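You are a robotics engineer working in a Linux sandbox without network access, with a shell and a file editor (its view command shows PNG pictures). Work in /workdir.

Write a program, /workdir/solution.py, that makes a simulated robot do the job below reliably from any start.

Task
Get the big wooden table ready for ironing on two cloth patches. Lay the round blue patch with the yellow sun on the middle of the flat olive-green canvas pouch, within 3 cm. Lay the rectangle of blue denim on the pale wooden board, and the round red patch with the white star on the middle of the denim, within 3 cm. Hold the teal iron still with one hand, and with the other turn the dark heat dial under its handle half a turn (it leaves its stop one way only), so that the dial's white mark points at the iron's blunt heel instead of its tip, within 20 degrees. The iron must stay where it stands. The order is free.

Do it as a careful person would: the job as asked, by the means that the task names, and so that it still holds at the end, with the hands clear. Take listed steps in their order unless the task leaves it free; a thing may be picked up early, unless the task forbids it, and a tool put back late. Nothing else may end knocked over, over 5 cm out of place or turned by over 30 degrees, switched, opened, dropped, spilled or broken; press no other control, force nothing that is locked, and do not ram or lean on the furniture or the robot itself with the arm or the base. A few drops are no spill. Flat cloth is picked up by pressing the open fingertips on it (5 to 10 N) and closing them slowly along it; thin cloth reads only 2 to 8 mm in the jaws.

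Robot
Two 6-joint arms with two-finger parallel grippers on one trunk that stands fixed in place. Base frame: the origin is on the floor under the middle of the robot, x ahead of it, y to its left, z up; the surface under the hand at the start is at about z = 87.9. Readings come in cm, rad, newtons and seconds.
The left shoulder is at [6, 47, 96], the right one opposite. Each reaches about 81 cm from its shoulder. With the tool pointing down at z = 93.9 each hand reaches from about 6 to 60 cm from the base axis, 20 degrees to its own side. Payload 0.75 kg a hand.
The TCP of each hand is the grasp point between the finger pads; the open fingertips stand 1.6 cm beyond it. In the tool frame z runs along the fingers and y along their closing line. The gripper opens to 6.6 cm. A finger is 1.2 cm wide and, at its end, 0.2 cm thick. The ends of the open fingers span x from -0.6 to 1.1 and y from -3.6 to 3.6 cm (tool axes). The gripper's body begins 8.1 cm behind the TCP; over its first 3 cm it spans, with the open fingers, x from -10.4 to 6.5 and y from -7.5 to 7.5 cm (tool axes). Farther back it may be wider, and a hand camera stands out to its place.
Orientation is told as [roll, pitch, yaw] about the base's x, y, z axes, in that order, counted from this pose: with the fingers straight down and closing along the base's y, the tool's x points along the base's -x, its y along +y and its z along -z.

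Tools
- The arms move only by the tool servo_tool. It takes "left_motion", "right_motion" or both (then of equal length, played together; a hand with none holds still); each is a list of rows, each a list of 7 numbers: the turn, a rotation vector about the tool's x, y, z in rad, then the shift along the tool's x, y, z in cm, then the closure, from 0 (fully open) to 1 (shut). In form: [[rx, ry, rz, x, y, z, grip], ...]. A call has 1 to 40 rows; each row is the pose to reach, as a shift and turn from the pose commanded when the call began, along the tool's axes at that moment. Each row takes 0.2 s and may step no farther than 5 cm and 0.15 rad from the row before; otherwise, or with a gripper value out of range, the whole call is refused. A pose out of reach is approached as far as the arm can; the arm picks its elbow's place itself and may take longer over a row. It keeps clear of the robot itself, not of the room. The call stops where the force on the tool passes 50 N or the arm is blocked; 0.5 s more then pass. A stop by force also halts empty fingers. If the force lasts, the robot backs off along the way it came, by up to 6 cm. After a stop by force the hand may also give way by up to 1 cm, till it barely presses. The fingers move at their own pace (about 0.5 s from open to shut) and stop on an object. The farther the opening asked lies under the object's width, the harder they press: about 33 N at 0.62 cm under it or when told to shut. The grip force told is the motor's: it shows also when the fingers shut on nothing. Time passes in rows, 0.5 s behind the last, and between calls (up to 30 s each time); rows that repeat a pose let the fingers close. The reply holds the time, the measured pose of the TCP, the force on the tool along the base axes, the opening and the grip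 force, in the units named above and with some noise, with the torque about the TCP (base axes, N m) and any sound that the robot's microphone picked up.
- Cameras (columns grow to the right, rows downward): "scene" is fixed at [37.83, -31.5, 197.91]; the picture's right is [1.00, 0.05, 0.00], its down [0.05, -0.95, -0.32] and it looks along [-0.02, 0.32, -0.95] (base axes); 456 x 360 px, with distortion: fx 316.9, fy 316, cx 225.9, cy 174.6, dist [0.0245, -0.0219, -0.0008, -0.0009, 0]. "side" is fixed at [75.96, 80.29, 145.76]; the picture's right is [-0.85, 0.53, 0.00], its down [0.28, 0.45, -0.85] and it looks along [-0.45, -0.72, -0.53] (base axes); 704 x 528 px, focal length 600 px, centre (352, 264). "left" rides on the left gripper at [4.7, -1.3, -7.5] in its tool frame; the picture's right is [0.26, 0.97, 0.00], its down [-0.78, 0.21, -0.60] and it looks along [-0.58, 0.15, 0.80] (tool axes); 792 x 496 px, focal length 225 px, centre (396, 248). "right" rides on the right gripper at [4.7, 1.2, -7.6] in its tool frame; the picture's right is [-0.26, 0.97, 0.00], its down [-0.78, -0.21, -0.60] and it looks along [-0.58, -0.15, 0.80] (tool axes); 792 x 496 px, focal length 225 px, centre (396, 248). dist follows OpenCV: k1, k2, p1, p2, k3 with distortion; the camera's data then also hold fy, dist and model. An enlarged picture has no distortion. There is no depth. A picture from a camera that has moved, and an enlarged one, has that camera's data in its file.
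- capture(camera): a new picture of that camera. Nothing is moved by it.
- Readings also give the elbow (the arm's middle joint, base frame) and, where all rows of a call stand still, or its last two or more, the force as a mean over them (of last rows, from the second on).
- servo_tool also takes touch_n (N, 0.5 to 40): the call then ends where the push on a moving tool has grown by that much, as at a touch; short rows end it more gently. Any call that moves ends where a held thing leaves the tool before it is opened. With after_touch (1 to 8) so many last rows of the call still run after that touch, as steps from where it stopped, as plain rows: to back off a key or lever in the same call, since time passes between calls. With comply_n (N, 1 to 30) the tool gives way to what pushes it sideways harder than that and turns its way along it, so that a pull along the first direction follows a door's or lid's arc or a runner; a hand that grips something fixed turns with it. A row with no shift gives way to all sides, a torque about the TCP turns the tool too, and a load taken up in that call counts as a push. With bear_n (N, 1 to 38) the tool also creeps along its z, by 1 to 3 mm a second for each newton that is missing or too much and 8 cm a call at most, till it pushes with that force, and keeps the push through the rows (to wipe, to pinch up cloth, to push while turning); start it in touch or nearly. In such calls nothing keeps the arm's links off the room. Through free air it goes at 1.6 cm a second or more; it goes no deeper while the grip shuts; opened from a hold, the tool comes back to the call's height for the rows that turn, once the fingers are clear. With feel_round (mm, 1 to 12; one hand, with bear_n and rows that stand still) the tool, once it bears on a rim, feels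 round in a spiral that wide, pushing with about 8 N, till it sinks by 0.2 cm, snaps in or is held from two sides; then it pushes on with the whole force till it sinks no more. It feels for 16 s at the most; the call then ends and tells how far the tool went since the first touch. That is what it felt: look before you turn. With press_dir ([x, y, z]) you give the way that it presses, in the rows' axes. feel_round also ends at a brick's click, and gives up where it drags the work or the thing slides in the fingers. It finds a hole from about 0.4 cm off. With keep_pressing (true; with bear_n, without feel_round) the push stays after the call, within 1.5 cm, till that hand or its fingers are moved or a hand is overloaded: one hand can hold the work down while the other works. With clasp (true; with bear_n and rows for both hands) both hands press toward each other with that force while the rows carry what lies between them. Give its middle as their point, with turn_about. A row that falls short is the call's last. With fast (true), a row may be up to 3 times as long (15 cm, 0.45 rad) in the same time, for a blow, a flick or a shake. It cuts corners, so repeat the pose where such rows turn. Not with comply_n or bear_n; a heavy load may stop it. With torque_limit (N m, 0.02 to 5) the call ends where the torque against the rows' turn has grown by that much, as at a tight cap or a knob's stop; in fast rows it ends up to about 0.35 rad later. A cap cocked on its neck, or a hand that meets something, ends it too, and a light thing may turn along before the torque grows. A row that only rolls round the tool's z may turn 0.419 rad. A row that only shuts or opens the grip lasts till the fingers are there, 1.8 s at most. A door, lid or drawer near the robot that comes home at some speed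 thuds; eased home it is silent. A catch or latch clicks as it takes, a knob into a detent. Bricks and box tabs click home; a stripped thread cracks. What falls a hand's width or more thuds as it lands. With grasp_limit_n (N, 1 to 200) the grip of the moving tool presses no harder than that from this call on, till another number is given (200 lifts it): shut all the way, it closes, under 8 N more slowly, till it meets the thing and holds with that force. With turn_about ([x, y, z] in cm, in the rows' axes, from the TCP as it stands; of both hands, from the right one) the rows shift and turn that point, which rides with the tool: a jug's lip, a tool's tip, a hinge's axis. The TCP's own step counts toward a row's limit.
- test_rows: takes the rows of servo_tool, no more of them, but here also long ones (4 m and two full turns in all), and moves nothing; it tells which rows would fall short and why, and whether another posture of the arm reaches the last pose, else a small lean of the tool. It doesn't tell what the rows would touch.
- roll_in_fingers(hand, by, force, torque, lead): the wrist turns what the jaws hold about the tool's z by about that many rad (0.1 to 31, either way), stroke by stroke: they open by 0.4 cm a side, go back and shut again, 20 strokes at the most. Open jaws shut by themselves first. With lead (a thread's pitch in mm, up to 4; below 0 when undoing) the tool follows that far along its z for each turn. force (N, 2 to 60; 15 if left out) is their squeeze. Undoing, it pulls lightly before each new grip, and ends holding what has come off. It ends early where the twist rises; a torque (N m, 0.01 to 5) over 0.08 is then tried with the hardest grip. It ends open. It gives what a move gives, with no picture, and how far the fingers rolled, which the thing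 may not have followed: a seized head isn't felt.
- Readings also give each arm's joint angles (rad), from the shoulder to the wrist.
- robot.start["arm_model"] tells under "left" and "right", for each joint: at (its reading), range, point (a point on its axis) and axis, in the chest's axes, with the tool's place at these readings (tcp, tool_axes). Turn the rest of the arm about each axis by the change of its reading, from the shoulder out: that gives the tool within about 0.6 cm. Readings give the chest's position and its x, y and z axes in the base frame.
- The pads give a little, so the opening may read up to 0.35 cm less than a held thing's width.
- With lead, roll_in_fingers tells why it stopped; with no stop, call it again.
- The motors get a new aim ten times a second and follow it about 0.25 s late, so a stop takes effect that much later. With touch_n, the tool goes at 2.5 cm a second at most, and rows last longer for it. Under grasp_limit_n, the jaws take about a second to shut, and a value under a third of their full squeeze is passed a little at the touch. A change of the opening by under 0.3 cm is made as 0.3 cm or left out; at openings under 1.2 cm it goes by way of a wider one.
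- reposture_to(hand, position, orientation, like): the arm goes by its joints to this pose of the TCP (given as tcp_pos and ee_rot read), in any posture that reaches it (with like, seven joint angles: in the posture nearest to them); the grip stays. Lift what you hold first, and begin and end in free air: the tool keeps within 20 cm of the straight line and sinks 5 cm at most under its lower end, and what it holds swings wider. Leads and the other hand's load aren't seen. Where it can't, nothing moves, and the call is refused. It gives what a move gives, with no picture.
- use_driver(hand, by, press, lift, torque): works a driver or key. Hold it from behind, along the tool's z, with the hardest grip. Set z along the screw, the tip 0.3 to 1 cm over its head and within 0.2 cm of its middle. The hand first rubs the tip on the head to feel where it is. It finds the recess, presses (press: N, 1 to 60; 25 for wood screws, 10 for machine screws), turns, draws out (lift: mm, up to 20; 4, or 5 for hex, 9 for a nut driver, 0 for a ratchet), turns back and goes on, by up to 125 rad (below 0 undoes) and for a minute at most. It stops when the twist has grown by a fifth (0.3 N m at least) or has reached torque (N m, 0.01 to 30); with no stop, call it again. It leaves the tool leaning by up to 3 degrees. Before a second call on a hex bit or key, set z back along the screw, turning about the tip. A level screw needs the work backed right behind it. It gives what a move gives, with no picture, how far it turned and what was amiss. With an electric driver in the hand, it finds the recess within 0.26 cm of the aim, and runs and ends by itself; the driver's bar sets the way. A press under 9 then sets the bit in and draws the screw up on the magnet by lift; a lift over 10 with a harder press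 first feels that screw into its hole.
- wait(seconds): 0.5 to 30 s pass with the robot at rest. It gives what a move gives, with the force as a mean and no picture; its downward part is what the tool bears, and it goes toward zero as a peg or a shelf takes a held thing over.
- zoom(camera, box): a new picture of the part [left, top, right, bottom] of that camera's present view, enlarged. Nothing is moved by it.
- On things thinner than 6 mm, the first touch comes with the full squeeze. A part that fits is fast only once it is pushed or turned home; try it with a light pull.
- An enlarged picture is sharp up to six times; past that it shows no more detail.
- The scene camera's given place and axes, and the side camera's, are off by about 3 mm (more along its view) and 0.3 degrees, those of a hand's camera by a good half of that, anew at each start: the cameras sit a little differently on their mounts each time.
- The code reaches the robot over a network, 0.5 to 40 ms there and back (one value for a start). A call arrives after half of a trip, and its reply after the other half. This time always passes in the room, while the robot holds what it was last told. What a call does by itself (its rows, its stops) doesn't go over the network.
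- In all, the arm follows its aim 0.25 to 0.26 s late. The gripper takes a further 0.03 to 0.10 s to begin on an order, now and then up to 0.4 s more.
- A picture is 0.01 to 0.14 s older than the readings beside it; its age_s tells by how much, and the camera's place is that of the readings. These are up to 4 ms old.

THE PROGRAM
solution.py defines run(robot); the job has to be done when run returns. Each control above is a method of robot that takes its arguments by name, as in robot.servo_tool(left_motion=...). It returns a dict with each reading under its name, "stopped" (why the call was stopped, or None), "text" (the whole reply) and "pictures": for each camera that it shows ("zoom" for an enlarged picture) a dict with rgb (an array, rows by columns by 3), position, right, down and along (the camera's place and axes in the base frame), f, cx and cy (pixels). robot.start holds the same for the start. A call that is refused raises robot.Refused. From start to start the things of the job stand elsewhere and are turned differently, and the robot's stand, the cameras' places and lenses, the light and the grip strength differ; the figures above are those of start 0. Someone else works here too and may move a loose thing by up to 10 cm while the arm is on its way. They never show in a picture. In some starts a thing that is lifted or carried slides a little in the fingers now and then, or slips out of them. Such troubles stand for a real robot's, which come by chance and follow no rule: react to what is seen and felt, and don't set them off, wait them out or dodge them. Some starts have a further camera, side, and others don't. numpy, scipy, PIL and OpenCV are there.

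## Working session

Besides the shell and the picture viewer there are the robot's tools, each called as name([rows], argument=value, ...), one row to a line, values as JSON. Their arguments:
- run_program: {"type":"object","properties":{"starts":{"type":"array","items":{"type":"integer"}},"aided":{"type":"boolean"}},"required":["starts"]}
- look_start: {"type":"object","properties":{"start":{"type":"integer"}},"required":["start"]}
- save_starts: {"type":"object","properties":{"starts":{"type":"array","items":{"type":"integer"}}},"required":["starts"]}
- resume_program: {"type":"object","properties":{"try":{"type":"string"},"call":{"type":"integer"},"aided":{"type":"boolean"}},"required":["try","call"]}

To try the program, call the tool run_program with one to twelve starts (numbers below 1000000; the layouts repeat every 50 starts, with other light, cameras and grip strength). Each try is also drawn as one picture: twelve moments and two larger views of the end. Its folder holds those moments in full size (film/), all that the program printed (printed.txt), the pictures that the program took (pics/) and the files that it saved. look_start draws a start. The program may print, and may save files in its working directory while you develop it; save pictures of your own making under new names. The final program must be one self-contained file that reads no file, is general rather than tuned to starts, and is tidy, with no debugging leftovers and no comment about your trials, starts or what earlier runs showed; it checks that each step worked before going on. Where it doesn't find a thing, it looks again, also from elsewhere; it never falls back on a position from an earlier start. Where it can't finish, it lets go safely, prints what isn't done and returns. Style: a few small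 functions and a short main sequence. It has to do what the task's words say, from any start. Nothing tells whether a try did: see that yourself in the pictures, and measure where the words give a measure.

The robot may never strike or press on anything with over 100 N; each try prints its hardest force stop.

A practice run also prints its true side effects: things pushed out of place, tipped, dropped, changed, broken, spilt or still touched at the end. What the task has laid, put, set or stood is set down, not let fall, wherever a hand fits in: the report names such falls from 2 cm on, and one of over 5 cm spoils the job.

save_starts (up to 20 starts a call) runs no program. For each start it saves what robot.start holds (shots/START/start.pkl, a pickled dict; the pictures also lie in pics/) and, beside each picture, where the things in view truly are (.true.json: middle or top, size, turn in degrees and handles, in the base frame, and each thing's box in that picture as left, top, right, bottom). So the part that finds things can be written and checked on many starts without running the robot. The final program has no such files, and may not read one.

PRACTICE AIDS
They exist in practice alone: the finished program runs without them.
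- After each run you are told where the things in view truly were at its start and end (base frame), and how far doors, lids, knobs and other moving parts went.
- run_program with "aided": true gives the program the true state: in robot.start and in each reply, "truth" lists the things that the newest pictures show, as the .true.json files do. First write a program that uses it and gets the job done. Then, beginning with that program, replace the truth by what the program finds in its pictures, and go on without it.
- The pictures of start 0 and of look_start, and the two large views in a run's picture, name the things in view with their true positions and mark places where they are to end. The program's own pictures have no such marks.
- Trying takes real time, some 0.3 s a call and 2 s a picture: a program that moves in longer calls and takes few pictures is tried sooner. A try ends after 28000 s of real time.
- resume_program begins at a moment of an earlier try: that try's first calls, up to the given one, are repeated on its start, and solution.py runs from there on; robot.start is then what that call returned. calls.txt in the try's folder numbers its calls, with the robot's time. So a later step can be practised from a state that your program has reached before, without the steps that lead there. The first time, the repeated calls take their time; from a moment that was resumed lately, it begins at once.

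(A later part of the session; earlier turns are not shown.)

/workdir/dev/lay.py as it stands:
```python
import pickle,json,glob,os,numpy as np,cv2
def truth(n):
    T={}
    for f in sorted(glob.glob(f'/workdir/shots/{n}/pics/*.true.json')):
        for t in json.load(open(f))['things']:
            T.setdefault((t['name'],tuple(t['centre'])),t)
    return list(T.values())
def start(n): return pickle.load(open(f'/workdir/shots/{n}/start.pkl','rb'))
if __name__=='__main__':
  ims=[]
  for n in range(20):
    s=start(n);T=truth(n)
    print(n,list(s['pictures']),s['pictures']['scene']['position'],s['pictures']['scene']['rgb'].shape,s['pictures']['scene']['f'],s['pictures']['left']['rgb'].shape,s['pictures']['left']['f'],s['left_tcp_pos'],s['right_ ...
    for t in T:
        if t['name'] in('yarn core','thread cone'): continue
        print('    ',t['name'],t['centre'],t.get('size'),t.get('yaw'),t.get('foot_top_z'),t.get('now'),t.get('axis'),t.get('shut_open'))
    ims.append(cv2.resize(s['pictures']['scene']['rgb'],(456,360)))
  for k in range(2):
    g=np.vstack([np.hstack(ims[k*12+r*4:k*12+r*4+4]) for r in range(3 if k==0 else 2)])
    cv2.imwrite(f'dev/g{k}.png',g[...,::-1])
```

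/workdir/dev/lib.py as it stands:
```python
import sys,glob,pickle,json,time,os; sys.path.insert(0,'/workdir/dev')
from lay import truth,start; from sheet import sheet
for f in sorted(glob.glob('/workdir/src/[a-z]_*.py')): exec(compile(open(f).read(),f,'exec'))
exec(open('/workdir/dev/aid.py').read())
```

```bash
cd /workdir && cat src/c_*.py src/d_*.py
```

```text
# ---------------------------------------------------------------- the arms

UPPER_ARM, UPPER_ARM_LEAN, FOREARM, HAND = 30.587, 0.196, 30.0, 19.97
# The joints' ranges, less the postures with a straight elbow or wrist.
LOWEST = np.array([-3.0, -1.8, 0.5, -3.0, 0.15, -3.0])
HIGHEST = np.array([3.0, 1.2, 2.95, 3.0, 2.15, 3.0])
# How far the six joints' readings and the shoulder's x, y and z in the survey are apt to be off.
DOUBTS = np.array([0.02, 0.02, 0.02, 0.04, 0.04, 0.04, 0.6, 0.6, 0.6])
OPEN, THINNEST = 6.6, 0.08  # what the jaws read when open, and at the least when they hold something
TIPS = np.array([0, 0, 1.6])
CAMERA = np.array([4.7, 0, -7.5])
# Balls (x, y, z, radius) that fill half a finger, counted from its pad, and the rest of the hand.
FINGER_BALLS = np.array([(0.4, 0.1, 1.4, 0.2), (0.6, 0.5, 0, 0.5), (1.1, 1.3, -1.7, 0.55), (1.3, 0.9, -2.4, 0.55),
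                         (1.6, 2.1, -3.3, 0.55), (2.1, 2.2, -4.8, 0.55), (1.2, 1.8, -6.3, 1.1)])
HAND_BALLS = np.array([*((0, y, -8.7, 2.2) for y in (-6, -3, 0, 3, 6)), (5.3, -1, -8.3, 1.6), (5.3, 1, -8.3, 1.6),
                       (-9.2, -1.2, -12.3, 3.2), (-9.2, 1.2, -12.3, 3.2),
                       *((0, 0, z, 3.8) for z in (-12, -16, -20))])


def pointing(heading, dip=np.pi / 2, roll=0.0):
    """Tool axes with the fingers along `heading`, `dip` below level; unrolled, the camera is underneath."""
    return about_z(heading) @ about_y(np.pi / 2 + dip) @ about_z(roll)


def gaps(balls, others):
    """How far each ball is from the nearest of the others."""
    apart = norm(balls[..., :, None, :3] - others[..., None, :, :3], axis=-1)
    return (apart - others[..., None, :, 3]).min(-1) - balls[..., 3]


class Arm:
    """One arm. Its joint angles and poses are the readings, put right by what the hand's camera has seen."""

    def __init__(self, robot, side):
        self.robot, self.side, self.reading = robot, side, robot.start
        self.sign = 1 if side == "left" else -1
        self.shoulder = np.array([6.0, 47.0 * self.sign, 96.0])
        self.offsets = np.zeros(6)
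        self.leads = np.zeros(6)  # from -1 to 1: where each joint's command stands within its slack
        self.opening = OPEN
        self.loads = ()  # the room that what it has last gripped takes, as corners in the tool's axes

    def read(self, name):
        return np.array(self.reading[f"{self.side}_{name}"])

    @property
    def joints(self):
        signs = (-self.sign, 1, 1, -self.sign, 1, -self.sign)
        return self.read("joint angles")[[0, 1, 3, 4, 5, 6]] * signs + self.offsets

    @property
    def read_pose(self):
        return frame(Rotation.from_euler("xyz", self.read("ee_rot")).as_matrix() @ pointing(0), self.read("tcp_pos"))

    @property
    def pose(self):
        return self.forward(self.joints)

    def calibrate(self, seen):
        """Change the joints' offsets and the shoulder's place as little as explains where the hand is seen."""
        def change(pose):
            return np.r_[(pose - self.pose)[:3, 3], turn_of(pose @ inv(self.pose))]

        for _ in range(2):
            gains = np.array([change(self.forward(self.joints + step)) / 1e-4 for step in 1e-4 * np.eye(6)])
            gains = np.c_[gains.T, np.eye(6, 3)] * DOUBTS
            update = DOUBTS * (gains.T @ np.linalg.solve(gains @ gains.T + 1e-6 * np.eye(6), change(seen)))
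            self.offsets, self.shoulder = self.offsets + update[:6], self.shoulder + update[6:]

    def elbow(self, joints):
        return self.shoulder + UPPER_ARM * about_z(joints[0]) @ about_y(joints[1] + UPPER_ARM_LEAN) @ UP

    def forward(self, joints):
        waist, lift, bend, roll, pitch, spin = joints
        forearm = about_z(waist) @ about_y(lift + bend)
        hand = forearm @ about_z(roll) @ about_y(pitch) @ about_z(spin)
        return frame(hand, self.elbow(joints) + (FOREARM * forearm + HAND * hand) @ UP)

    def inverse(self, pose):
        """The joint angles for a pose; beyond the arm's reach they have a straight elbow."""
        wrist = placed(pose, -HAND * UP) - self.shoulder
        fold = np.arccos(min((wrist @ wrist - UPPER_ARM ** 2 - FOREARM ** 2) / (2 * UPPER_ARM * FOREARM), 1))
        lift = np.arccos(wrist[2] / norm(wrist)) - np.arctan2(np.sin(fold), UPPER_ARM / FOREARM + np.cos(fold))
        rest = (about_z(heading_of(wrist)) @ about_y(lift + fold)).T @ pose[:3, :3]
        return np.array([heading_of(wrist), lift - UPPER_ARM_LEAN, fold + UPPER_ARM_LEAN, heading_of(rest[:, 2]),
                         np.arccos(np.clip(rest[2, 2], -1, 1)), np.arctan2(rest[2, 1], -rest[2, 0])])

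    def leeway(self, pose):
        """The least that any joint has left to go at a pose; below 0 it is out of reach."""
        joints = self.inverse(pose)
        return min(*(joints - LOWEST), *(HIGHEST - joints))

    def balls(self, joints, opening=OPEN):
        """Balls that fill the hand and the forearm; the first eight are the fingers' ends."""
        pose = self.forward(joints)
        fingers = (FINGER_BALLS[:, None] + (0, opening / 2, 0, 0)) * [(x, y, 1, 1) for x in (1, -1) for y in (1, -1)]
        hand = np.r_[fingers.reshape(-1, 4), HAND_BALLS]
        forearm = np.linspace(placed(pose, -HAND * UP), self.elbow(joints), 7)
        return np.r_[np.c_[placed(pose, hand[:, :3]), hand[:, 3]], np.c_[forearm, np.full(7, 3.3)]]

    def take_up_slack(self, path, pressing):
        """A joint that turns back stands still till its command has crossed the slack: add that to the path."""
        reach = norm((placed(self.pose, -HAND * UP) - self.shoulder)[:2])
        slack = np.array([2, 2 + 0.36 * reach, 8, 4, 4, 2]) / 1000
        first = self.leads
        for last, joints in zip([self.joints, *path], path):
            self.leads = np.clip(self.leads + (joints - last) / 0.002, -1, 1)
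            if pressing:
                self.leads[1] = 1
            yield joints + slack * (self.leads - first)

    def play(self, path, openings=None, **options):
        """Go through a list of joint angles; a call that ends early or elsewhere is a setback."""
        openings = np.broadcast_to(self.opening if openings is None else openings, len(path))
        marks = [(self.forward(self.joints - self.offsets), self.opening)]
        for joints, opening in zip(self.take_up_slack(path, "bear_n" in options), openings):
            last, pose = marks[-1][0], self.forward(joints - self.offsets)
            count = int(way(last, pose) / 2.6) + 1
            marks += [(between(last, pose, (k + 1) / count), opening) for k in range(count)]
        for first in range(0, len(marks) - 1, 40):
            (start, _), *part = marks[first:first + 41]
            steps = [(inv(start) @ pose, opening) for pose, opening in part]
            rows = np.array([[*turn_of(step), *step[:3, 3], 1 - opening / OPEN] for step, opening in steps])
            self.reading = self.robot.servo_tool(**{f"{self.side}_motion": rows.tolist()}, **options)
            end, self.opening = part[-1]
            if self.reading["stopped"] or way(self.forward(self.joints - self.offsets), end) > 5.5:
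                raise Setback(f"the {self.side} arm was stopped: {self.reading['stopped'] or 'it fell short'}")

    def follow(self, poses, openings=None, **options):
        self.play([self.inverse(pose) for pose in poses], openings, **options)

    def glide(self, pose, stride=1.5, point=(0, 0, 0), **options):
        """Take a point of the hand straight to where it is at a pose, by about `stride` a row."""
        shares = eased(int(way(self.pose, pose) / stride) + 2)
        self.follow([between(self.pose, pose, share, point) for share in shares], **options)

    def settle(self, pose):
        """Glide to a pose, and again while the soft joints rest off it."""
        for _ in range(3):
            self.glide(pose, stride=1.0)
            if norm((pose - self.pose)[:3, 3]) < 0.2:
                break
        if way(self.pose, pose) > 1.3:
            raise Setback(f"the {self.side} hand did not get where it was sent")

    def lift_off(self, height):
        """Rise by the shoulder alone, so that fingertips that were pressing do not skid."""
        angle = height / norm((self.pose[:3, 3] - self.shoulder)[:2])
        self.play([self.joints - share * angle * np.eye(6)[1] for share in eased(5)])

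    def bearing(self, force):
        """The options with which a call presses down."""
        return {"bear_n": force, "press_dir": (-self.pose[2, :3]).tolist()}

    def touch_down(self, force):
        self.follow([self.pose] * 10, **self.bearing(force))

    def set_jaws(self, opening, rows=1, **options):
        self.follow([self.pose] * rows, np.linspace(self.opening, opening, rows + 1)[1:], **options)

    def grip(self, what, force, least, most, *loads):
        """Shut the jaws and check that they have met something of the right width."""
        self.loads = loads
        self.set_jaws(0, grasp_limit_n=force)
        self.check_grip(what, least, most)

    def release(self):
        """Open fully. Jaws that hold ignore a small change of the opening, so ease the squeeze first."""
        for force in (1, 200, 1):
            if self.opening == 0 or self.read("gripper_force") > 2:
                self.set_jaws(0, grasp_limit_n=force)
                self.set_jaws(OPEN)

    def check_grip(self, what, least, most):
        if not least <= self.read("finger_gap") <= most:
            raise Setback(f"the {what} is not in the jaws, which read {self.read('finger_gap'):.1f} cm")


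# ---------------------------------------------------------------- the workplace

NOMINAL_HEIGHT = 88.0  # the table's height in the survey; each hand's camera finds its own height above it
BASES = {"denim": ("board",), "blue patch": ("pouch",), "red patch": ("board", "denim")}


class Workplace:
    """Both arms and what is known of the things on the table."""

    def __init__(self, robot):
        self.robot = robot
        self.arms = [Arm(robot, "left"), Arm(robot, "right")]
        self.things = {"table": find_table(self.capture("scene"), NOMINAL_HEIGHT)}
        self.missing = list(SHAPES)
        self.dial_turn, self.mark_seen = 0.0, False

    def __getitem__(self, name):
        if name in self.missing:
            raise Setback(f"the {name} is nowhere to be seen")
        return self.things[name]

    def __delitem__(self, name):
        del self.things[name]
        self.missing.append(name)

    def capture(self, camera):
        return View(self.robot.capture(camera=camera)["pictures"][camera])

    def zoom(self, camera, box):
        return View(self.robot.zoom(camera=camera, box=box)["pictures"]["zoom"])

    def survey(self):
        """Take the hands out of the way and find everything anew, if need be with the hands' cameras."""
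        for arm in self.arms:
            self.park(arm)
        self.search_scene()
        for arm in self.arms:
            if self.missing:
                self.travel(arm, frame(pointing(0, 1.7), arm.shoulder + (25, -24 * arm.sign, 16)))
                self.search(self.look(arm), lambda box: self.hand_view(arm, box))
                self.park(arm)

    def search_scene(self):
        self.missing = list(SHAPES)
        self.search(self.capture("scene"), lambda box: self.zoom("scene", box))

    def search(self, view, enlarge):
        """Look for the missing things, twice over, since one may only show when it is known what lies on it."""
        for _ in range(2):
            self.missing = [name for name in self.missing if not self.find(name, view, enlarge)]

    def find(self, name, view, enlarge):
        """Note the likeliest place in a view at which an enlarged picture shows the thing's outline, if any."""
        covers = [thing.corners for thing in self.things.values() if name in BASES.get(thing.name, ())]
        guesses = [self.rested(guess, view) for guess in candidates(view.without(covers), name, NOMINAL_HEIGHT)]
        for guess in filter(None, (self.things.get(name), *guesses)):
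            box = view.box_round(placed(guess.pose, slab(*np.ptp(SHAPES[name][0][1], axis=0)[:2] + 8, 0, 8)))
            thing = box and fit_close_up(enlarge(box), guess)
            if thing and thing.match > 0.7 and thing.seen > 0.4:
                self.things[name] = self.rested(thing, view)
                return True
        return False

    def rested(self, thing, view):
        """A copy of the thing, moved along the line of sight onto what it lies on."""
        def at_height(height):
            return thing.at + sight * (height - thing.at[2]) / sight[2]

        sight = view.pose[:3, 3] - thing.at
        bases = [self.things[name] for name in BASES.get(thing.name, ()) if name in self.things]
        heights = [base.top[2] for base in bases if base.beyond_rim(at_height(base.top[2])) < 0]
        return Thing(thing.name, at_height(max(heights, default=NOMINAL_HEIGHT)), thing.yaw)

    def hand_view(self, arm, box=None):
        view = self.capture(arm.side) if box is None else self.zoom(arm.side, box)
        view.pose = arm.pose @ inv(arm.read_pose) @ view.pose
        return view.without(placed(arm.pose, load) for load in arm.loads if arm.opening == 0)

    def look(self, arm, *targets):
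        """Put the hand's pose and the targets' places right by the hand's camera; other things are landmarks."""
        view = self.hand_view(arm)
        mount = inv(view.pose) @ arm.pose
        things = [*targets, *(thing for thing in self.things.values() if thing not in targets)]
        for _ in range(2):
            view.pose, found = fit_hand_view(view, things, [1 if thing in targets else 0.3 for thing in things])
            if all(thing.match > 0.42 and thing.seen > 0.1 for thing in found[:len(targets)]):
                break
        else:
            raise Moved(f"the {things[0].name} is not where it was")
        for target, thing in zip(targets, found):
            target.at, target.yaw = thing.at, thing.yaw
        arm.calibrate(view.pose @ mount)
        return view

    def clearance(self, balls):
        """How far each ball is from the table and the things on it."""
        return np.min([thing.distance(balls[..., :3]) for thing in self.things.values()], axis=0) - balls[..., 3]

    def ease(self, arm, *poses, opening=OPEN):
        """A score for how freely an arm can take these poses; below 0 it cannot."""
        leeway = min(arm.leeway(pose) for pose in poses)
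        if leeway < 0:
            return -np.inf
        room = min(self.clearance(arm.balls(arm.inverse(pose), opening)[8:]).min() for pose in poses)
        return min(room, 3) + 10 * min(leeway, 0.3) if room > 0.3 else -np.inf

    def travel(self, arm, pose, room=3.0):
        """Go to a pose by the joints, with the shoulder raised just enough to keep clear of everything."""
        start, end = arm.joints, arm.inverse(pose)
        other = next(other.balls(other.joints) for other in self.arms if other is not arm)

        def route(lift):
            shares = eased(int(max(abs(end - start).sum() / 0.09, 45 * lift)) + 3)[:, None]
            across = np.clip((shares - lift / 3) / (1 - 2 * lift / 3), 0, 1)
            raised = np.minimum(3 * np.minimum(shares, 1 - shares), lift)
            return start + across * (end - start) - raised * np.eye(6)[1]

        def freedom(path):
            balls = np.array([arm.balls(joints) for joints in path])
            free = np.minimum(self.clearance(balls), gaps(balls, other)).min(1)
            return min(free.min(), room, 0.9 * free[0], 0.9 * free[-1])

        lift = max(np.arange(0, 0.8, 0.06), key=lambda lift: freedom(route(lift)) - lift)
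        arm.play(route(lift))

    def approach(self, arm, thing, pose, offsets):
        """Come up to a pose that goes with a thing, by way of offsets from it, and look at each but the last."""
        relative = inv(thing.pose) @ pose
        self.travel(arm, shifted(pose, offsets[0]))
        for offset in offsets[1:]:
            self.look(arm, thing)
            arm.settle(shifted(thing.pose @ relative, offset))

    def deliver(self, arm, put):
        """Put down what a hand has just lifted. Where its place has been moved, come back and find that again."""
        start = arm.pose
        for _ in range(3):
            try:
                return put()
            except Moved:
                arm.glide(shifted(arm.pose, UP))
                arm.glide(start)
                self.search_scene()
        raise Setback("the place for what the hand holds is not to be found")

    def withdraw(self, arm):
        """Set down what a hand holds, open it and draw it back along its fingers."""
        if arm.opening == 0 and arm.read("finger_gap") > THINNEST:
            arm.touch_down(2)
        arm.release()
        if self.clearance(arm.balls(arm.joints)).min() < 4:
            arm.glide(shifted(arm.pose, -7 * arm.pose[:3, 2]), stride=0.8)

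    def park(self, arm):
        pose = frame(pointing(0.8 * arm.sign, 1.47), arm.shoulder + (16, 17 * arm.sign, 20))
        if norm((pose - arm.pose)[:3, 3]) > 4:
            self.travel(arm, pose)

    def arm_for(self, *things):
        return min(self.arms, key=lambda arm: max(norm(thing.at - arm.shoulder) for thing in things))


def best(options, score, what):
    scores = [score(option) for option in options]
    if max(scores, default=-np.inf) == -np.inf:
        raise Setback(f"there is no room or reach to {what}")
    return options[np.argmax(scores)]
```

```bash
cd /workdir && cat src/e_*.py src/f_*.py
```

```text
# ---------------------------------------------------------------- taking the blue patch by its rim

HEADINGS = np.radians(np.arange(-180, 180, 15))
LEANS = (0, 0.15, -0.15, 0.3, -0.3, -0.45)
PATCH_GRIP = (4.5, 6.58)


def from_the_top(spot, aside=0.0):
    """Upright and leaning poses with the fingertips `aside` of a spot, which lies away from the camera."""
    return [frame(pointing(heading, np.pi / 2 - lean), spot + aside * toward(heading), TIPS)
            for heading in HEADINGS for lean in LEANS]


def upright_ease(work, arm, pose, *shifts):
    """A score for how freely and how upright a hand comes down to a pose, and to these shifts from it."""
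    poses = [shifted(pose, by + height * UP) for by in (0, *shifts) for height in (0, 7)]
    return work.ease(arm, *poses) - 12 * abs(pose[2, 0]) - 0.3 * abs(arm.inverse(pose)[5])


def take_by_rim(work, arm, patch):
    """The patch is stiff and wider than the jaws: wedge its rim between the fingertips and pinch it there."""
    def score(pose):
        tracks = placed(pose, [(x, y, TIPS[2]) for x in (-0.6, 1, 2.6) for y in (-3.6, 3.6)])
        room = min((thing.beyond_rim(tracks) * np.sign(thing.beyond_rim(patch.at))).min()
                   for thing in work.things.values() if thing is not patch)
        pushed_off = max(work["table"].beyond_rim(patch.at + 7 * pose[:3, 0]), 0)
        return upright_ease(work, arm, pose) + 3 * min(room, 2) - pushed_off

    pose = best(from_the_top(patch.at, 3), score, f"take the {patch.name}")
    arm.set_jaws(OPEN)
    work.approach(arm, patch, pose, (7 * UP, 1.8 * UP, 0.5 * UP))
    arm.touch_down(2)
    inward = np.cross(arm.pose[:3, 1], -UP)
    arm.glide(shifted(arm.pose, 2.4 * inward), stride=0.4, **arm.bearing(2))
    arm.grip(patch.name, 12, *PATCH_GRIP)
    del work[patch.name]
    arm.glide(shifted(arm.pose, 3.5 * UP))
    arm.check_grip(patch.name, *PATCH_GRIP)


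def put_by_rim(work, arm, name):
    """Set the held patch down on the middle of its base and draw the fingers off its rim."""
    def score(pose):
        ease = work.ease(arm, pose, shifted(pose, 6 * UP - 2 * pose[:3, 0]))
        return ease - 10 * abs(pose[2, 0]) + 4 * pose[2, 0] - 0.3 * abs(arm.inverse(pose) - arm.joints)[5]

    arm.check_grip(name, *PATCH_GRIP)
    base = work[BASES[name][-1]]
    aside = 0.6 + np.sqrt(PATCH_RADIUS ** 2 - (arm.read("finger_gap") / 2) ** 2)
    work.approach(arm, base, best(from_the_top(base.top, aside), score, f"lay the {name}"), (2.3 * UP, 0.5 * UP))
    arm.check_grip(name, *PATCH_GRIP)
    arm.touch_down(2)
    arm.release()
    outward = np.cross(arm.pose[:3, 1], UP)
    arm.glide(shifted(arm.pose, 1.5 * outward + 2 * UP), stride=0.6)
    arm.glide(shifted(arm.pose, 3 * UP))


def lay_by_rim(work, name):
    arm = work.arm_for(work[name], work[BASES[name][-1]])
    take_by_rim(work, arm, work[name])
    work.deliver(arm, lambda: put_by_rim(work, arm, name))


# ---------------------------------------------------------------- taking a flat thing over the table's edge

INSET = 1.5  # how far inside the table's edge a thing's middle stays while its end overhangs
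FACE_GRIP = (THINNEST, 0.8)
SCOOP_DIP = 0.6
LOWER_TIP = np.array([0, OPEN / 2, TIPS[2]])


def slide(work, arm, thing, stops):
    """Press the fingertips on the middle of a flat thing and draw it to each of the stops."""
    def score(pose):
        shifts = [stop - thing.at for stop in stops]
        camera_beyond_edge = max(work["table"].beyond_rim(placed(pose, CAMERA) + shifts[-1]), -2.5)
        return upright_ease(work, arm, pose, *shifts) - camera_beyond_edge

    poses = from_the_top(thing.top + 0.5 * toward(work["table"].yaw))
    force = 4 if thing.at[2] < NOMINAL_HEIGHT + 1 else 1  # more would drag along what it lies on
    arm.set_jaws(1.5)
    work.approach(arm, thing, best(poses, score, f"slide the {thing.name}"), (7 * UP, 2 * UP, 0.5 * UP))
    arm.touch_down(force)
    for stop in stops:
        for _ in range(4):
            work.look(arm, thing)
            before, rest = arm.pose, stop - thing.at
            if norm(rest) < 0.4:
                break
            arm.glide(shifted(before, rest), stride=0.8, **arm.bearing(force))
            thing.at = thing.at + (arm.pose - before)[:3, 3] * (1, 1, 0)
    arm.lift_off(6)
    work.look(arm, thing)


def scoop(heading, tip, dip=SCOOP_DIP):
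    """The pose with one open finger above the other and the lower one's tip at `tip`."""
    return frame(pointing(heading, dip, -np.pi / 2), tip, LOWER_TIP)


def scoop_way(thing, table, heading):
    """How far the lower finger gets under the overhang, and the poses that lead down and in there."""
    rim, _ = thing.extents(heading)
    back = max(rim - 2.1, (0.7 - table.beyond_rim(thing.at)) / np.cos(heading - table.yaw))
    stations = ((rim + 5, 3.5), (rim + 3, -3.2), (back, -3.2))
    return rim - back, [scoop(heading, thing.at - off * toward(heading) + height * UP) for off, height in stations]


def scoop_score(work, arm, thing, heading):
    bite, poses = scoop_way(thing, work["table"], heading)
    rim, corner = thing.extents(heading)
    return work.ease(arm, *poses, shifted(poses[-1], 8 * UP)) + 3 * bite + rim - corner if bite > 0.7 else -np.inf


def slide_over_edge(work, arm, thing, headings):
    """Slide a thing to a place on the table's edge where it can be taken, round whatever lies in the way."""
    def room(stops):
        track = np.vstack([np.linspace(start, end, 9)[1:] for start, end in zip((thing.at, *stops), stops)])
        return min(0.5, *(other.beyond_rim(track[:, None] + rim).min() for other in others))

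    def score(option):
        ease, stops = option
        length = norm(np.diff((thing.at, *stops), axis=0), axis=1).sum()
        return ease + 5 * free - 0.15 * length - len(stops) if (free := room(stops)) > least_room else -np.inf

    table = work["table"]
    others = [other for other in work.things.values() if other not in (thing, table)]
    rim = np.array([thing.extents(heading)[0] * toward(heading) for heading in np.arange(0, 6.3, 0.1)])
    least_room = min(room([thing.at]), 0) - 0.5
    nearest, side = thing.at + (INSET + table.beyond_rim(thing.at)) * toward(table.yaw), toward(table.yaw + np.pi / 2)
    options = []
    for goal in nearest + np.outer(range(-22, 24, 2), side):
        ease = max(scoop_score(work, arm, Thing(thing.name, goal, thing.yaw), heading) for heading in headings)
        options += [(ease, [goal])] + [(ease, [thing.at + aside * side, goal]) for aside in range(-22, 24, 4)]
    _, stops = best(options, score, f"slide the {thing.name} to the edge")
    if norm(stops[-1] - thing.at) > 0.5:
        slide(work, arm, thing, stops)


def hanging_height(length):
    """How high the open jaws' lower tip is when, shut, they hold so long a flat thing with its far end down."""
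    return length * np.sin(SCOOP_DIP) - OPEN / 2 * np.cos(SCOOP_DIP) + 0.3


def take_by_faces(work, arm, thing, headings):
    """Raise the overhanging end on the lower finger and shut the jaws on its faces; tell how the thing is held."""
    table = work["table"]
    heading = best(headings, lambda heading: scoop_score(work, arm, thing, heading), f"get under the {thing.name}")
    bite, poses = scoop_way(thing, table, heading)
    place = thing.at
    arm.set_jaws(OPEN)
    work.travel(arm, poses[0])
    for pose in poses[1:]:
        work.look(arm, thing)
        if norm(thing.at - place) > 1.5:
            raise Moved(f"the {thing.name} has been moved at the table's edge")
        arm.settle(shifted(pose, thing.at - place))
    rim, corner = thing.extents(heading)
    ahead = rim - bite / np.cos(SCOOP_DIP)
    arm.settle(shifted(poses[2], thing.at - place + (3.2 + hanging_height(ahead + corner)) * UP))
    arm.set_jaws(1.3, rows=8)
    face = ring(corner + 0.4, 0, y=TIPS[2] + ahead)[:, [0, 2, 1]]
    arm.grip(thing.name, 200, *FACE_GRIP, np.r_[face, face + face[:, 2:] * (0, 0.2, 0)])
    del work[thing.name]
    arm.glide(shifted(arm.pose, 3.5 * UP))
    return ahead, rim, hanging_height(ahead + corner)


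def put_by_faces(work, arm, name, ahead, rim, height):
    """Rest the far end on the base, let the near end down on the lower finger and tip it off that."""
    def stations(heading, dip):
        return [scoop(heading, base.top - back * toward(heading) + up * UP, *steep) for back, up, *steep in
                ((ahead + 1, height + 1.5), (ahead + 1, max(height, 1)), (rim - 0.7, 1), (rim, 1.1, dip))]

    def score(poses):
        carry = [between(arm.pose, poses[0], share) for share in eased(6)]
        ease = work.ease(arm, *carry, *poses, shifted(poses[-1], 5 * UP))
        return ease - 0.03 * way(arm.pose, poses[0]) - 20 * poses[-1][2, 2]

    base = work[BASES[name][-1]]
    options = [stations(heading, dip) for heading in HEADINGS for dip in (1.0, 1.2, 1.35)]
    above, resting, low, steep = (inv(base.pose) @ pose for pose in best(options, score, f"lay the {name}"))
    arm.glide(base.pose @ above)
    work.look(arm, base)
    arm.settle(base.pose @ resting)
    arm.check_grip(name, *FACE_GRIP)
    arm.set_jaws(OPEN, rows=12)
    arm.settle(base.pose @ low)
    arm.glide(base.pose @ steep, stride=0.6, point=LOWER_TIP)
    arm.glide(shifted(arm.pose, 5 * UP), stride=0.6)


def lay_by_faces(work, name):
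    """Slide a thing part way over the table's edge, take it there and lay it on its base."""
    thing = work[name]
    arm = work.arm_for(thing, work[BASES[name][-1]])
    headings = work["table"].yaw + np.arange(-0.8, 0.81, 0.1)
    slide_over_edge(work, arm, thing, headings)
    hold = take_by_faces(work, arm, thing, headings)
    work.deliver(arm, lambda: put_by_faces(work, arm, name, *hold))


# ---------------------------------------------------------------- putting right what lies off the middle

def nudge(work, thing, goal):
    """Hold the fingertips just clear of the base behind a thing's rim, and open them to push it toward `goal`."""
    def behind(askew, side, lean):
        heading = heading_of(goal - thing.at) + askew
        spot = thing.at + (push - thing.extents(heading)[0] - OPEN / 2 - 0.2) * toward(heading)
        return frame(pointing(heading + side * np.pi / 2, np.pi / 2 - lean), spot + (0.1 + 0.6 * abs(lean)) * UP, TIPS)

    arm = work.arm_for(thing)
    push = min(norm((goal - thing.at)[:2]), 2.4)
    options = list(itertools.product(np.linspace(-0.75, 0.75, 7), (1, -1), LEANS))
    pose = behind(*best(options, lambda option: upright_ease(work, arm, behind(*option)) - 15 * option[0] ** 2,
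                        f"nudge the {thing.name}"))
    arm.set_jaws(OPEN - 2 * push - 1.4)
    work.approach(arm, thing, pose, (7 * UP, 1.5 * UP, 0.7 * UP))
    for _ in range(12):
        rest = (pose - arm.pose)[2, 3]
        if rest > -0.05:
            break
        arm.follow([shifted(arm.pose, max(rest, -0.2) * UP)] * 8)
    arm.set_jaws(OPEN, rows=10)
    arm.lift_off(6)
```

```bash
cd /workdir && cat src/g_*.py src/h_*.py; cat dev/dbg.py dev/aid.py dev/m6.py; cat dev/rp.py; cat dev/mk dev/sm dev/lg
```

```text
# ---------------------------------------------------------------- the dial

DIAL_JAWS = 5.3
DIAL_GRIP, HANDLE_GRIP = (3.3, 4.5), (1.8, 4.6)
FINGER_CORNER = np.array([-0.6, 0, TIPS[2]])


def at_dial(iron, heading, dip, height=0.0):
    """The pose that reaches under the handle to the dial's foot; the heading counts from the iron's heel."""
    spot = (DIAL_X, 0, DIAL_FOOT + height) - 0.25 * toward(heading)
    return iron.pose @ frame(pointing(heading, dip, np.pi), spot, FINGER_CORNER)


def way_to_dial(pose):
    back = -toward(heading_of(pose[:3, 2]))
    return [10 * back + 9 * UP, 7 * back + 3 * UP, 3.5 * back + 1.2 * UP, 0.5 * UP]


def way_to_handle(pose):
    return [-10 * pose[:3, 2] + 4 * UP, -7 * pose[:3, 2] + UP, -4.5 * pose[:3, 2], 0 * UP]


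def sweeps(work, arm):
    """The dips and ranges of headings in which a hand can swing round the dial, with score and room taken."""
    for dip, side in itertools.product((0.34, 0.4, 0.47, 0.56), (90, -90)):
        headings = np.radians(side + np.arange(-25, 26, 2.5))
        poses = [at_dial(work["iron"], heading, dip) for heading in headings]
        eases = [work.ease(arm, *(shifted(pose, by) for by in way_to_dial(pose)), opening=5) for pose in poses]
        for first, last in itertools.combinations(range(len(poses)), 2):
            if 6 <= last - first <= 13 and (ease := min(eases[first:last + 1])) > 0:
                balls = [arm.balls(arm.inverse(poses[k]), DIAL_JAWS) for k in (first, (first + last) // 2, last)]
                yield ease + 0.5 * (last - first), (dip, headings[first], headings[last]), np.vstack(balls)


def holds(work, arm):
    """The poses in which a hand can grip the handle, with score and room taken."""
    knots = placed(work["iron"].pose, HANDLE[:, [2, 0, 1]] * (1, 0, 1))
    spots = ((0, 0.75), (1, 0.3), (2, 0.55), (2, 0.9), (3, 0.5), (4, 0.1))
    for (k, share), heading, dip, side in itertools.product(spots, HEADINGS, np.arange(0.1, 1.6, 0.15), (1, -1)):
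        along = knots[k + 1] - knots[k]
        z = pointing(heading, dip)[:, 2]
        y = side * np.cross(z, along) / norm(along)
        if norm(y) > 0.6:
            pose = frame(np.c_[np.cross(y, z) / norm(y), y / norm(y), z], knots[k] + share * along, (0, 0, 0.4))
            if (ease := work.ease(arm, *(shifted(pose, by) for by in way_to_handle(pose)))) > 0:
                yield ease + pose[2, 0] + 2 * norm(y), pose, arm.balls(arm.inverse(pose), HANDLE_GRIP[1])


def plan_dial(work):
    """Which arm holds the iron, and where, and how the other one swings round the dial."""
    plans = []
    for turner, holder in (work.arms, work.arms[::-1]):
        for (swing, sweep, swept), (grasp, hold, balls) in itertools.product(sweeps(work, turner), holds(work, holder)):
            apart = gaps(balls, swept).min()
            if apart > 1:
                plans.append((1.5 * swing + grasp + 2 * min(apart, 3), holder, hold, turner, sweep))
    return best(plans, lambda plan: plan[0], "hold the iron and turn its dial")[1:]


def read_dial(work, arm):
    """Find the iron in the hand's camera and note the dial's turn, if its mark shows."""
    iron = work["iron"]
    box = work.look(arm, iron).box_round(placed(iron.pose, ring(3.5, DIAL_TOP, DIAL_X)))
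    turn = mark_turn(work.hand_view(arm, box), iron, work.dial_turn)
    if turn is not None:
        work.dial_turn, work.mark_seen = turn, True


def swing(arm, iron, turn):
    """Take the hand round the dial's axis."""
    def turned(share):
        axis = placed(iron.pose, (DIAL_X, 0, 0))
        return frame(about_z(share * turn), axis, axis) @ arm.pose

    arm.follow([turned(share) for share in eased(int(abs(arm.inverse(turned(1)) - arm.joints).max() / 0.06) + 3)])


def stroke(work, arm, start, turn, dip):
    """Pinch the dial at one heading, turn it clockwise and let it go."""
    arm.settle(at_dial(work["iron"], start, dip, 0.3))
    arm.touch_down(2)
    arm.grip("dial", 20, *DIAL_GRIP)
    work.dial_turn, work.mark_seen = work.dial_turn + turn, False
    swing(arm, work["iron"], -turn)
    arm.set_jaws(DIAL_JAWS)
    arm.settle(at_dial(work["iron"], start - turn, dip, 0.5))


def turn_dial(work):
    iron = work["iron"]
    holder, hold, turner, (dip, low, high) = plan_dial(work)
    work.approach(holder, iron, hold, way_to_handle(hold))
    holder.grip("iron's handle", 20, *HANDLE_GRIP)
    heading = middle = (low + high) / 2
    way_in = way_to_dial(at_dial(iron, middle, dip))
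    turner.set_jaws(DIAL_JAWS)
    work.approach(turner, iron, at_dial(iron, middle, dip), way_in)
    for _ in range(24):
        read_dial(work, turner)
        rest = np.pi - work.dial_turn
        if abs(rest) < np.radians(7):
            break
        turn = np.clip(rest, low - high, high - low)
        swing(turner, iron, middle + turn / 2 - heading)
        read_dial(work, turner)
        stroke(work, turner, middle + turn / 2, turn, dip)
        heading = middle - turn / 2
    swing(turner, iron, middle - heading)
    turner.glide(shifted(turner.pose, way_in[1]), stride=0.8)
    read_dial(work, turner)
    work.withdraw(holder)


# ---------------------------------------------------------------- the job

STEPS = ["dial", "blue patch", "denim", "red patch"]
MOST_TRIES = 8


def off_centre(work, name):
    """How far a thing lies from the middle of what it belongs on."""
    base = BASES[name][-1]
    return np.inf if {name, base} & set(work.missing) else norm((work[name].at - work[base].at)[:2])


def is_done(work, step):
    if step == "dial":
        return work.mark_seen and abs(work.dial_turn - np.pi) < np.radians(12)
    return off_centre(work, step) < 2.4


def lay(work, name):
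    """Bring a thing to the middle of its base, in the way that suits it and where it lies."""
    thing, *bases = (work[part] for part in (name, *BASES[name]))
    if bases[0].beyond_rim(bases[-1].at) > -2:
        raise Setback(f"the {bases[-1].name} is not on the {bases[0].name}")
    if bases[-1].beyond_rim(thing.at) < 2:
        nudge(work, thing, bases[-1].at)
    elif name == "blue patch":
        lay_by_rim(work, name)
    else:
        lay_by_faces(work, name)


def let_go(work):
    """Free both hands, the lower one first."""
    for arm in sorted(work.arms, key=lambda arm: arm.pose[2, 3]):
        work.withdraw(arm)


def run(robot):
    work = Workplace(robot)
    tries = dict.fromkeys(STEPS, 0)
    for _ in range(MOST_TRIES * (len(STEPS) + 1)):
        try:
            let_go(work)
            work.survey()
            steps = [step for step in STEPS if tries[step] < MOST_TRIES and not is_done(work, step)]
            if not steps:
                break
            tries[steps[0]] += 1
            if steps[0] == "dial":
                turn_dial(work)
            else:
                lay(work, steps[0])
        except (Setback, robot.Refused) as setback:
            print(f"Setback: {setback}.")
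    undone = [step for step in STEPS if not is_done(work, step)]
    print(f"Not done: {', '.join(undone)}." if undone else "The table is ready for ironing.")

# ======== debugging wrapper (development only)
import functools, sys, os
LOG=open('log.txt','w'); TR={}; NP=[0]; CALL=[0]
def log(*a): print(*a,file=LOG,flush=True)
def tstr(k):
    t=TR.get(TRUE.get(k,k))
    return '-' if not t else f"{t['centre']} yaw {t.get('yaw')} tilt {t.get('tilt')} {t.get('now','')}"
class Spy:
    def __init__(s,r): s.r=r; s.start=r.start; s.Refused=r.Refused; s.n=0
    def __getattr__(s,name):
        def call(**kw):
            s.n+=1; CALL[0]=s.n; o=getattr(s.r,name)(**kw); TR.update({t['name']:t for t in o.get('truth') or []})
            if name=='servo_tool':
                f=sys._getframe(1); st=[]
                while f and f.f_code.co_name not in('run','main'): st.append(f.f_code.co_name); f=f.f_back
                for h in('left','right'):
                    if h+'_motion' in kw: log(s.n,o['time_s'],h[0],'<'.join(st[1:4]),len(kw[h+'_motion']),np.round(kw[h+'_motion'][-1][3:],1),o[h+'_tcp_pos'],'F',o[h+'_contact_force'],'gap',o[h+'_finger_gap'],o[h+'_gripper_force'],o['stopped'] or '',*[f'{k}={v}' for k,v in o.items() if not k.startswith(('left','right','chest','time','text','stopped','truth','pictures'))])
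                for h in('left','right'):
                    if h+'_motion' in kw and set(st)&PEEK: peek(s,np.array(o[h+'_tcp_pos']),name=f'peek{s.n:03d}')
            return o
        return call
_fit=fit_close_up
def fit_close_up(view,thing):
    r=_fit(view,thing); things=[r]
    if 1:
        NP[0]+=1; t=things[0]; log('  fit',NP[0],f'| {t.name} m{t.match:.2f} s{t.seen:.2f} at {t.at} {np.degrees(t.yaw):.0f} true {tstr(t.name)}')
        if t.match<.75: cv2.imwrite(f'fit{NP[0]:03d}.jpg',draw(view,things))
    return r
_fhv=fit_hand_view
def fit_hand_view(view,things,plays):
    p,T=_fhv(view,things,plays); NP[0]+=1; t=T[0]
    log('  look',NP[0],(p-view.pose)[:3,3].round(1),np.degrees(turn_of(p@inv(view.pose))).round(1),f'{t.name} m{t.match:.2f} s{t.seen:.2f} at {t.at[:2].round(1)} {np.degrees(t.yaw):.0f} d{norm(t.at-things[0].at):.1f} true {tstr(t.name)}',*[f'|{u.name[:3]} {u.match:.1f} {u.seen:.1f}' for u in T[1:] if u.seen>.1])
    v=copy.copy(view); v.pose=p; cv2.imwrite(f'fit{NP[0]:03d}.jpg',draw(v,T))
    import pickle; pickle.dump((CALL[0],view.pose,[(u.name,u.at,u.yaw) for u in things],plays,p,TR),open(f'look{NP[0]:03d}.pkl','wb'))
    return p,T
PEEK=set(); WATCH=[]
def peek(robot,at,r=9,cam='side',name='peek'):
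    if cam not in robot.start['pictures']: cam='scene'
    box=View(robot.start['pictures'][cam]).box_round(at+slab(1.4*r,1.4*r,-r/3,r/2))
    if box:
        cv2.imwrite(name+'.jpg',robot.zoom(camera=cam,box=box)['pictures']['zoom']['rgb'][...,::-1])
        log('     true',*[tstr(k) for k in WATCH])
_play=Arm.play
def play(self,path,openings=None,**o):
    _play(self,path,openings,**o)
    if len(path)>1 and abs(path[0]-path[-1]).max()>1e-6: log('        err',(self.pose-self.forward(path[-1]))[:3,3].round(1),((self.joints-path[-1])*1000).astype(int))
Arm.play=play
np.set_printoptions(precision=2,suppress=True,linewidth=200)
TRUE={'blue patch':'iron-on patch','red patch':'sew-on patch','denim':'stiffened denim cuff','board':'sanded sign board','pouch':'stiff canvas pouch','iron':'iron'}
def true_things(truth):
    T={t['name']:t for t in truth}
    return {k:Thing(k,[*T[v]['centre'][:2],T[v]['foot_top_z'][0]],np.radians(T[v]['yaw']+(90 if k=='denim' else 0))) for k,v in TRUE.items() if v in T}
def draw(view,things,z=1):
    im=cv2.resize(np.clip(np.exp(view.channels[...,:3])-25,0,255).astype(np.uint8)[...,::-1],None,fx=z,fy=z)
    for t in things:
        for u in view.project(t.outline(view)[0]):
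            if abs(u).max()<5000: cv2.circle(im,tuple(int(round((v+.5)*z-.5)) for v in u),1,(255,0,255),-1)
    return im
def load(f):
    import json
    p=json.load(open(f[:-4]+'.json')); p['rgb']=cv2.imread(f)[...,::-1]; return p
_mt=mark_turn
def mark_turn(view,iron,expected):
    t=_mt(view,iron,expected); NP[0]+=1; log('   MARK',NP[0],None if t is None else round(np.degrees(t)),'exp',round(np.degrees(expected)),'true',TR.get('iron heat dial',{}).get('now'))
    cv2.imwrite(f'mark{NP[0]:03d}.jpg',draw(view,[iron])); return t
_init=Setback.__init__
def _si(s,*a): log('SETBACK',*a); _init(s,*a)
Setback.__init__=_si
_survey=Workplace.survey
def survey(w):
    _survey(w); log('SURVEY',*[f'{n} {off_centre(w,n):.1f}' for n in BASES],'dial',round(np.degrees(w.dial_turn)),w.mark_seen)
Workplace.survey=survey
_run=run
def run(robot):
    _run(Spy(robot))
# replay the hand looks of aided runs: rp.py RUN...
from lib import *
import lib
from multiprocessing import Pool
def mount(side):
    st=start(0)
    class R: start=st
    return inv(Arm(R,side).read_pose)@View(st['pictures'][side]).pose
def seq(run):
    fs=sorted([f for f in glob.glob(f'/workdir/runs/{run}/pics/*_[lr]*.png') if '/000_' not in f],key=lambda f:int(os.path.basename(f).split('_')[0])); L={}
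    for f in sorted(glob.glob(f'/workdir/runs/{run}/look*.pkl')): d=pickle.load(open(f,'rb')); L.setdefault(d[0],(f[-7:-4],d))
    return zip(fs,L.values())
class A(Arm):
    joints=property(lambda s:s.q+s.offsets); read_pose=property(lambda s:s.raw)
def one(run):
    class R: start=None
    w=Workplace.__new__(Workplace); w.arms=[A(R,'left'),A(R,'right')]; w.missing=[]; out=[]; off=None
    for f,(k,(c,p0,T,pl,p,TR)) in seq(run):
        side=f.split('_')[-1][:-4]; a=w.arms[side=='right']; v=View(load(f)); a.raw=v.pose@inv(mount(side)); a.q=Arm(R,side).inverse(a.raw)
        true=true_things(TR.values()); T=[(Table if t[0]=='table' else Thing)(*t) for t in T]
        if off is None:
            X=np.array([[*true[t.name].at[:2],1] for t in T if t.name in true]); off=np.linalg.lstsq(X,np.array([t.at[:2] for t in T if t.name in true]),rcond=None)[0]
        for t in T:
            if t.name in true:
                t.at[:2]=np.r_[true[t.name].at[:2],1]@off
                if 'patch' not in t.name: t.yaw=true[t.name].yaw
        w.things={t.name:t for t in T}; w.capture=lambda cam:v; t=T[0]; at,yaw=t.at.copy(),t.yaw; before=inv(t.pose)@a.pose
        try: v=w.look(a,*T[:int(sum(x==1 for x in pl))]); ok=1
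        except Moved: ok=0
        u=copy.copy(t); edges(v,u,4); d=inv(before)@inv(frame(about_z(t.yaw if 'patch' not in t.name else yaw),t.at))@a.pose
        out.append((run,k,side[0],t.name,ok,u.match,norm(t.at-at),np.degrees(abs(t.yaw-yaw))*('patch' not in t.name),norm(d[:3,3]),np.degrees(norm(turn_of(d))),abs(a.offsets).max()))
        if not ok or u.match<.55 or out[-1][6]>.8: cv2.imwrite(f'/tmp/rp_{run}_{k}.jpg',draw(v,T))
    return out
if __name__=='__main__':
    os.system('rm -f /tmp/rp_*'); t0=time.time(); O=sum(Pool(2).map(one,sys.argv[1:],1),[]); E=np.array([o[4:] for o in O])
    print(len(O),'looks',round(2*(time.time()-t0)/len(O),2),'s; failed',int((E[:,0]==0).sum()))
    for i,n in enumerate('match shift yaw tcp turn offs'.split()): print(n,np.percentile(E[:,i+1],[0,2,10,50,90,98,100]).round(2))
    for o in [o for o in O if not o[4] or o[5]<.55 or o[6]>.8][:int(os.environ.get('N',20))]: print(*[round(x,2) if isinstance(x,float) else x for x in o])
#!/bin/bash
cd /workdir; if [ -z "$1" ]; then cat src/*.py > solution.py; else cat src/*.py dev/aid.py dev/dbg.py dev/$1.py > solution.py; fi; python3 -m py_compile solution.py && wc -l solution.py
#!/bin/bash
# sm RUNNO: surveys and setbacks of each try
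for r in /workdir/runs/$1_*; do echo "== $(basename $r)"; awk '/SURVEY|SETBACK/{print last, $0} /^[0-9]/{last=$1}' $r/log.txt | sed -e 's/ patch//g' -e 's/SURVEY //' | cut -c1-150; done
#!/bin/bash
# lg RUN [from to]: log without scene fits and parking
grep -v -e "fit [0-9]* |" -e "park" /workdir/runs/$1/log.txt | sed -e 's/<[a-z_]*<[a-z_]* / /' -e 's/  */ /g' -e 's/, /,/g' -e 's/ tilt 0//' | sed -e ":a;N;\$!ba;s/\\n err/ err/g" -e "s/ F \\[[^]]*\\]//g" | cut -c1-${W:-170} | sed -n "${2:-1},${3:-999}p"
```

```bash
cd /workdir && cat dev/lib.py dev/ed.py dev/sheet.py; ls runs | tail -20; time OMP_NUM_THREADS=1 N=30 python3 dev/rp.py 045_start{27,9,1,2,16,29}
```

```text
import sys,glob,pickle,json,time,os; sys.path.insert(0,'/workdir/dev')
from lay import truth,start; from sheet import sheet
for f in sorted(glob.glob('/workdir/src/[a-z]_*.py')): exec(compile(open(f).read(),f,'exec'))
exec(open('/workdir/dev/aid.py').read())
def sub(f,a,b,c=1):
    f='/workdir/'+f; s=open(f).read(); assert a in s,a
    assert c==0 or s.count(a)==1,('many',a)
    open(f,'w').write(s.replace(a,b))
import cv2,glob,sys,numpy as np,os
def sheet(files,cols=4,w=480,out='/workdir/dev/v.png'):
    ims=[]
    for f in files:
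        im=cv2.imread(f) if isinstance(f,str) else f
        h=int(w*0.7); s=min(w/im.shape[1],h/im.shape[0]); r=cv2.resize(im,None,fx=s,fy=s,interpolation=cv2.INTER_AREA)
        c=np.zeros((h,w,3),np.uint8); c[:r.shape[0],:r.shape[1]]=r[:h,:w]
        if isinstance(f,str): cv2.putText(c,f.split('/')[-3][-8:]+'/'+os.path.basename(f)[:-4] if f.count('/')>1 else f,(3,14),0,0.45,(255,0,255),1)
        ims.append(c)
    while len(ims)%cols: ims.append(ims[0]*0)
    cv2.imwrite(out,np.vstack([np.hstack(ims[i:i+cols]) for i in range(0,len(ims),cols)]))
if __name__=='__main__':
    sheet(sys.argv[3:],int(sys.argv[1]),int(sys.argv[2]))
036_start27
037_start24
037_start77
038_start0
038_start16
038_start27
038_start3
039_start0
040_start0
041_start0
042_start0
043_start0
044_start0
045_start1
045_start16
045_start2
045_start27
045_start29
045_start9
046_start27
310 looks 1.02 s; failed 8
match [0.06 0.17 0.68 0.79 0.99 1.   1.  ]
shift [0.   0.   0.02 0.17 0.44 0.69 1.81]
yaw [0.   0.   0.   0.18 0.83 1.98 4.76]
tcp [0.   0.   0.08 0.26 0.71 1.66 3.62]
turn [0.   0.   0.16 0.62 1.93 4.25 8.55]
offs [0.02 0.02 0.04 0.06 0.09 0.1  0.11]
045_start27 012 l iron 1 0.71 1.81 4.76 0.23 0.86 0.07
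045_start27 032 l iron 1 0.72 1.15 3.66 0.28 0.56 0.09
045_start27 038 l iron 1 0.44 1.16 3.04 3.48 4.33 0.05
045_start27 040 l iron 0 0.15 0.0 0.0 0.0 0.0 0.05
045_start27 042 l iron 0 0.06 0.0 0.0 0.0 0.0 0.05
045_start27 044 l iron 0 0.13 0.0 0.0 0.0 0.0 0.05
045_start27 046 l iron 0 0.07 0.0 0.0 0.0 0.0 0.05
045_start27 049 l iron 0 0.17 0.0 0.0 0.0 0.0 0.05
045_start27 061 l iron 0 0.1 0.0 0.0 0.0 0.0 0.05
045_start27 072 l iron 0 0.08 0.0 0.0 0.0 0.0 0.05
045_start27 192 r denim 0 0.19 0.0 0.0 0.0 0.0 0.04
045_start9 210 r denim 1 0.55 0.02 0.54 0.08 0.8 0.07
045_start1 079 r denim 1 0.47 0.11 0.22 0.46 0.44 0.07
045_start2 078 r denim 1 0.81 1.33 0.59 2.28 0.6 0.09
045_start29 083 r red patch 1 0.49 0.35 0.0 0.43 0.78 0.1
045_start29 092 r denim 1 0.47 0.99 0.68 0.86 1.15 0.1
real	2m39.118s
user	4m33.722s
sys	0m1.053s
```

```bash
cd /workdir && python3 dev/sheet.py 3 640 /tmp/rp_045_start27_{012,032,038,192}.jpg /tmp/rp_045_start{9_210,1_079,2_078,29_083,29_092}.jpg
```

```text
(no output)
```

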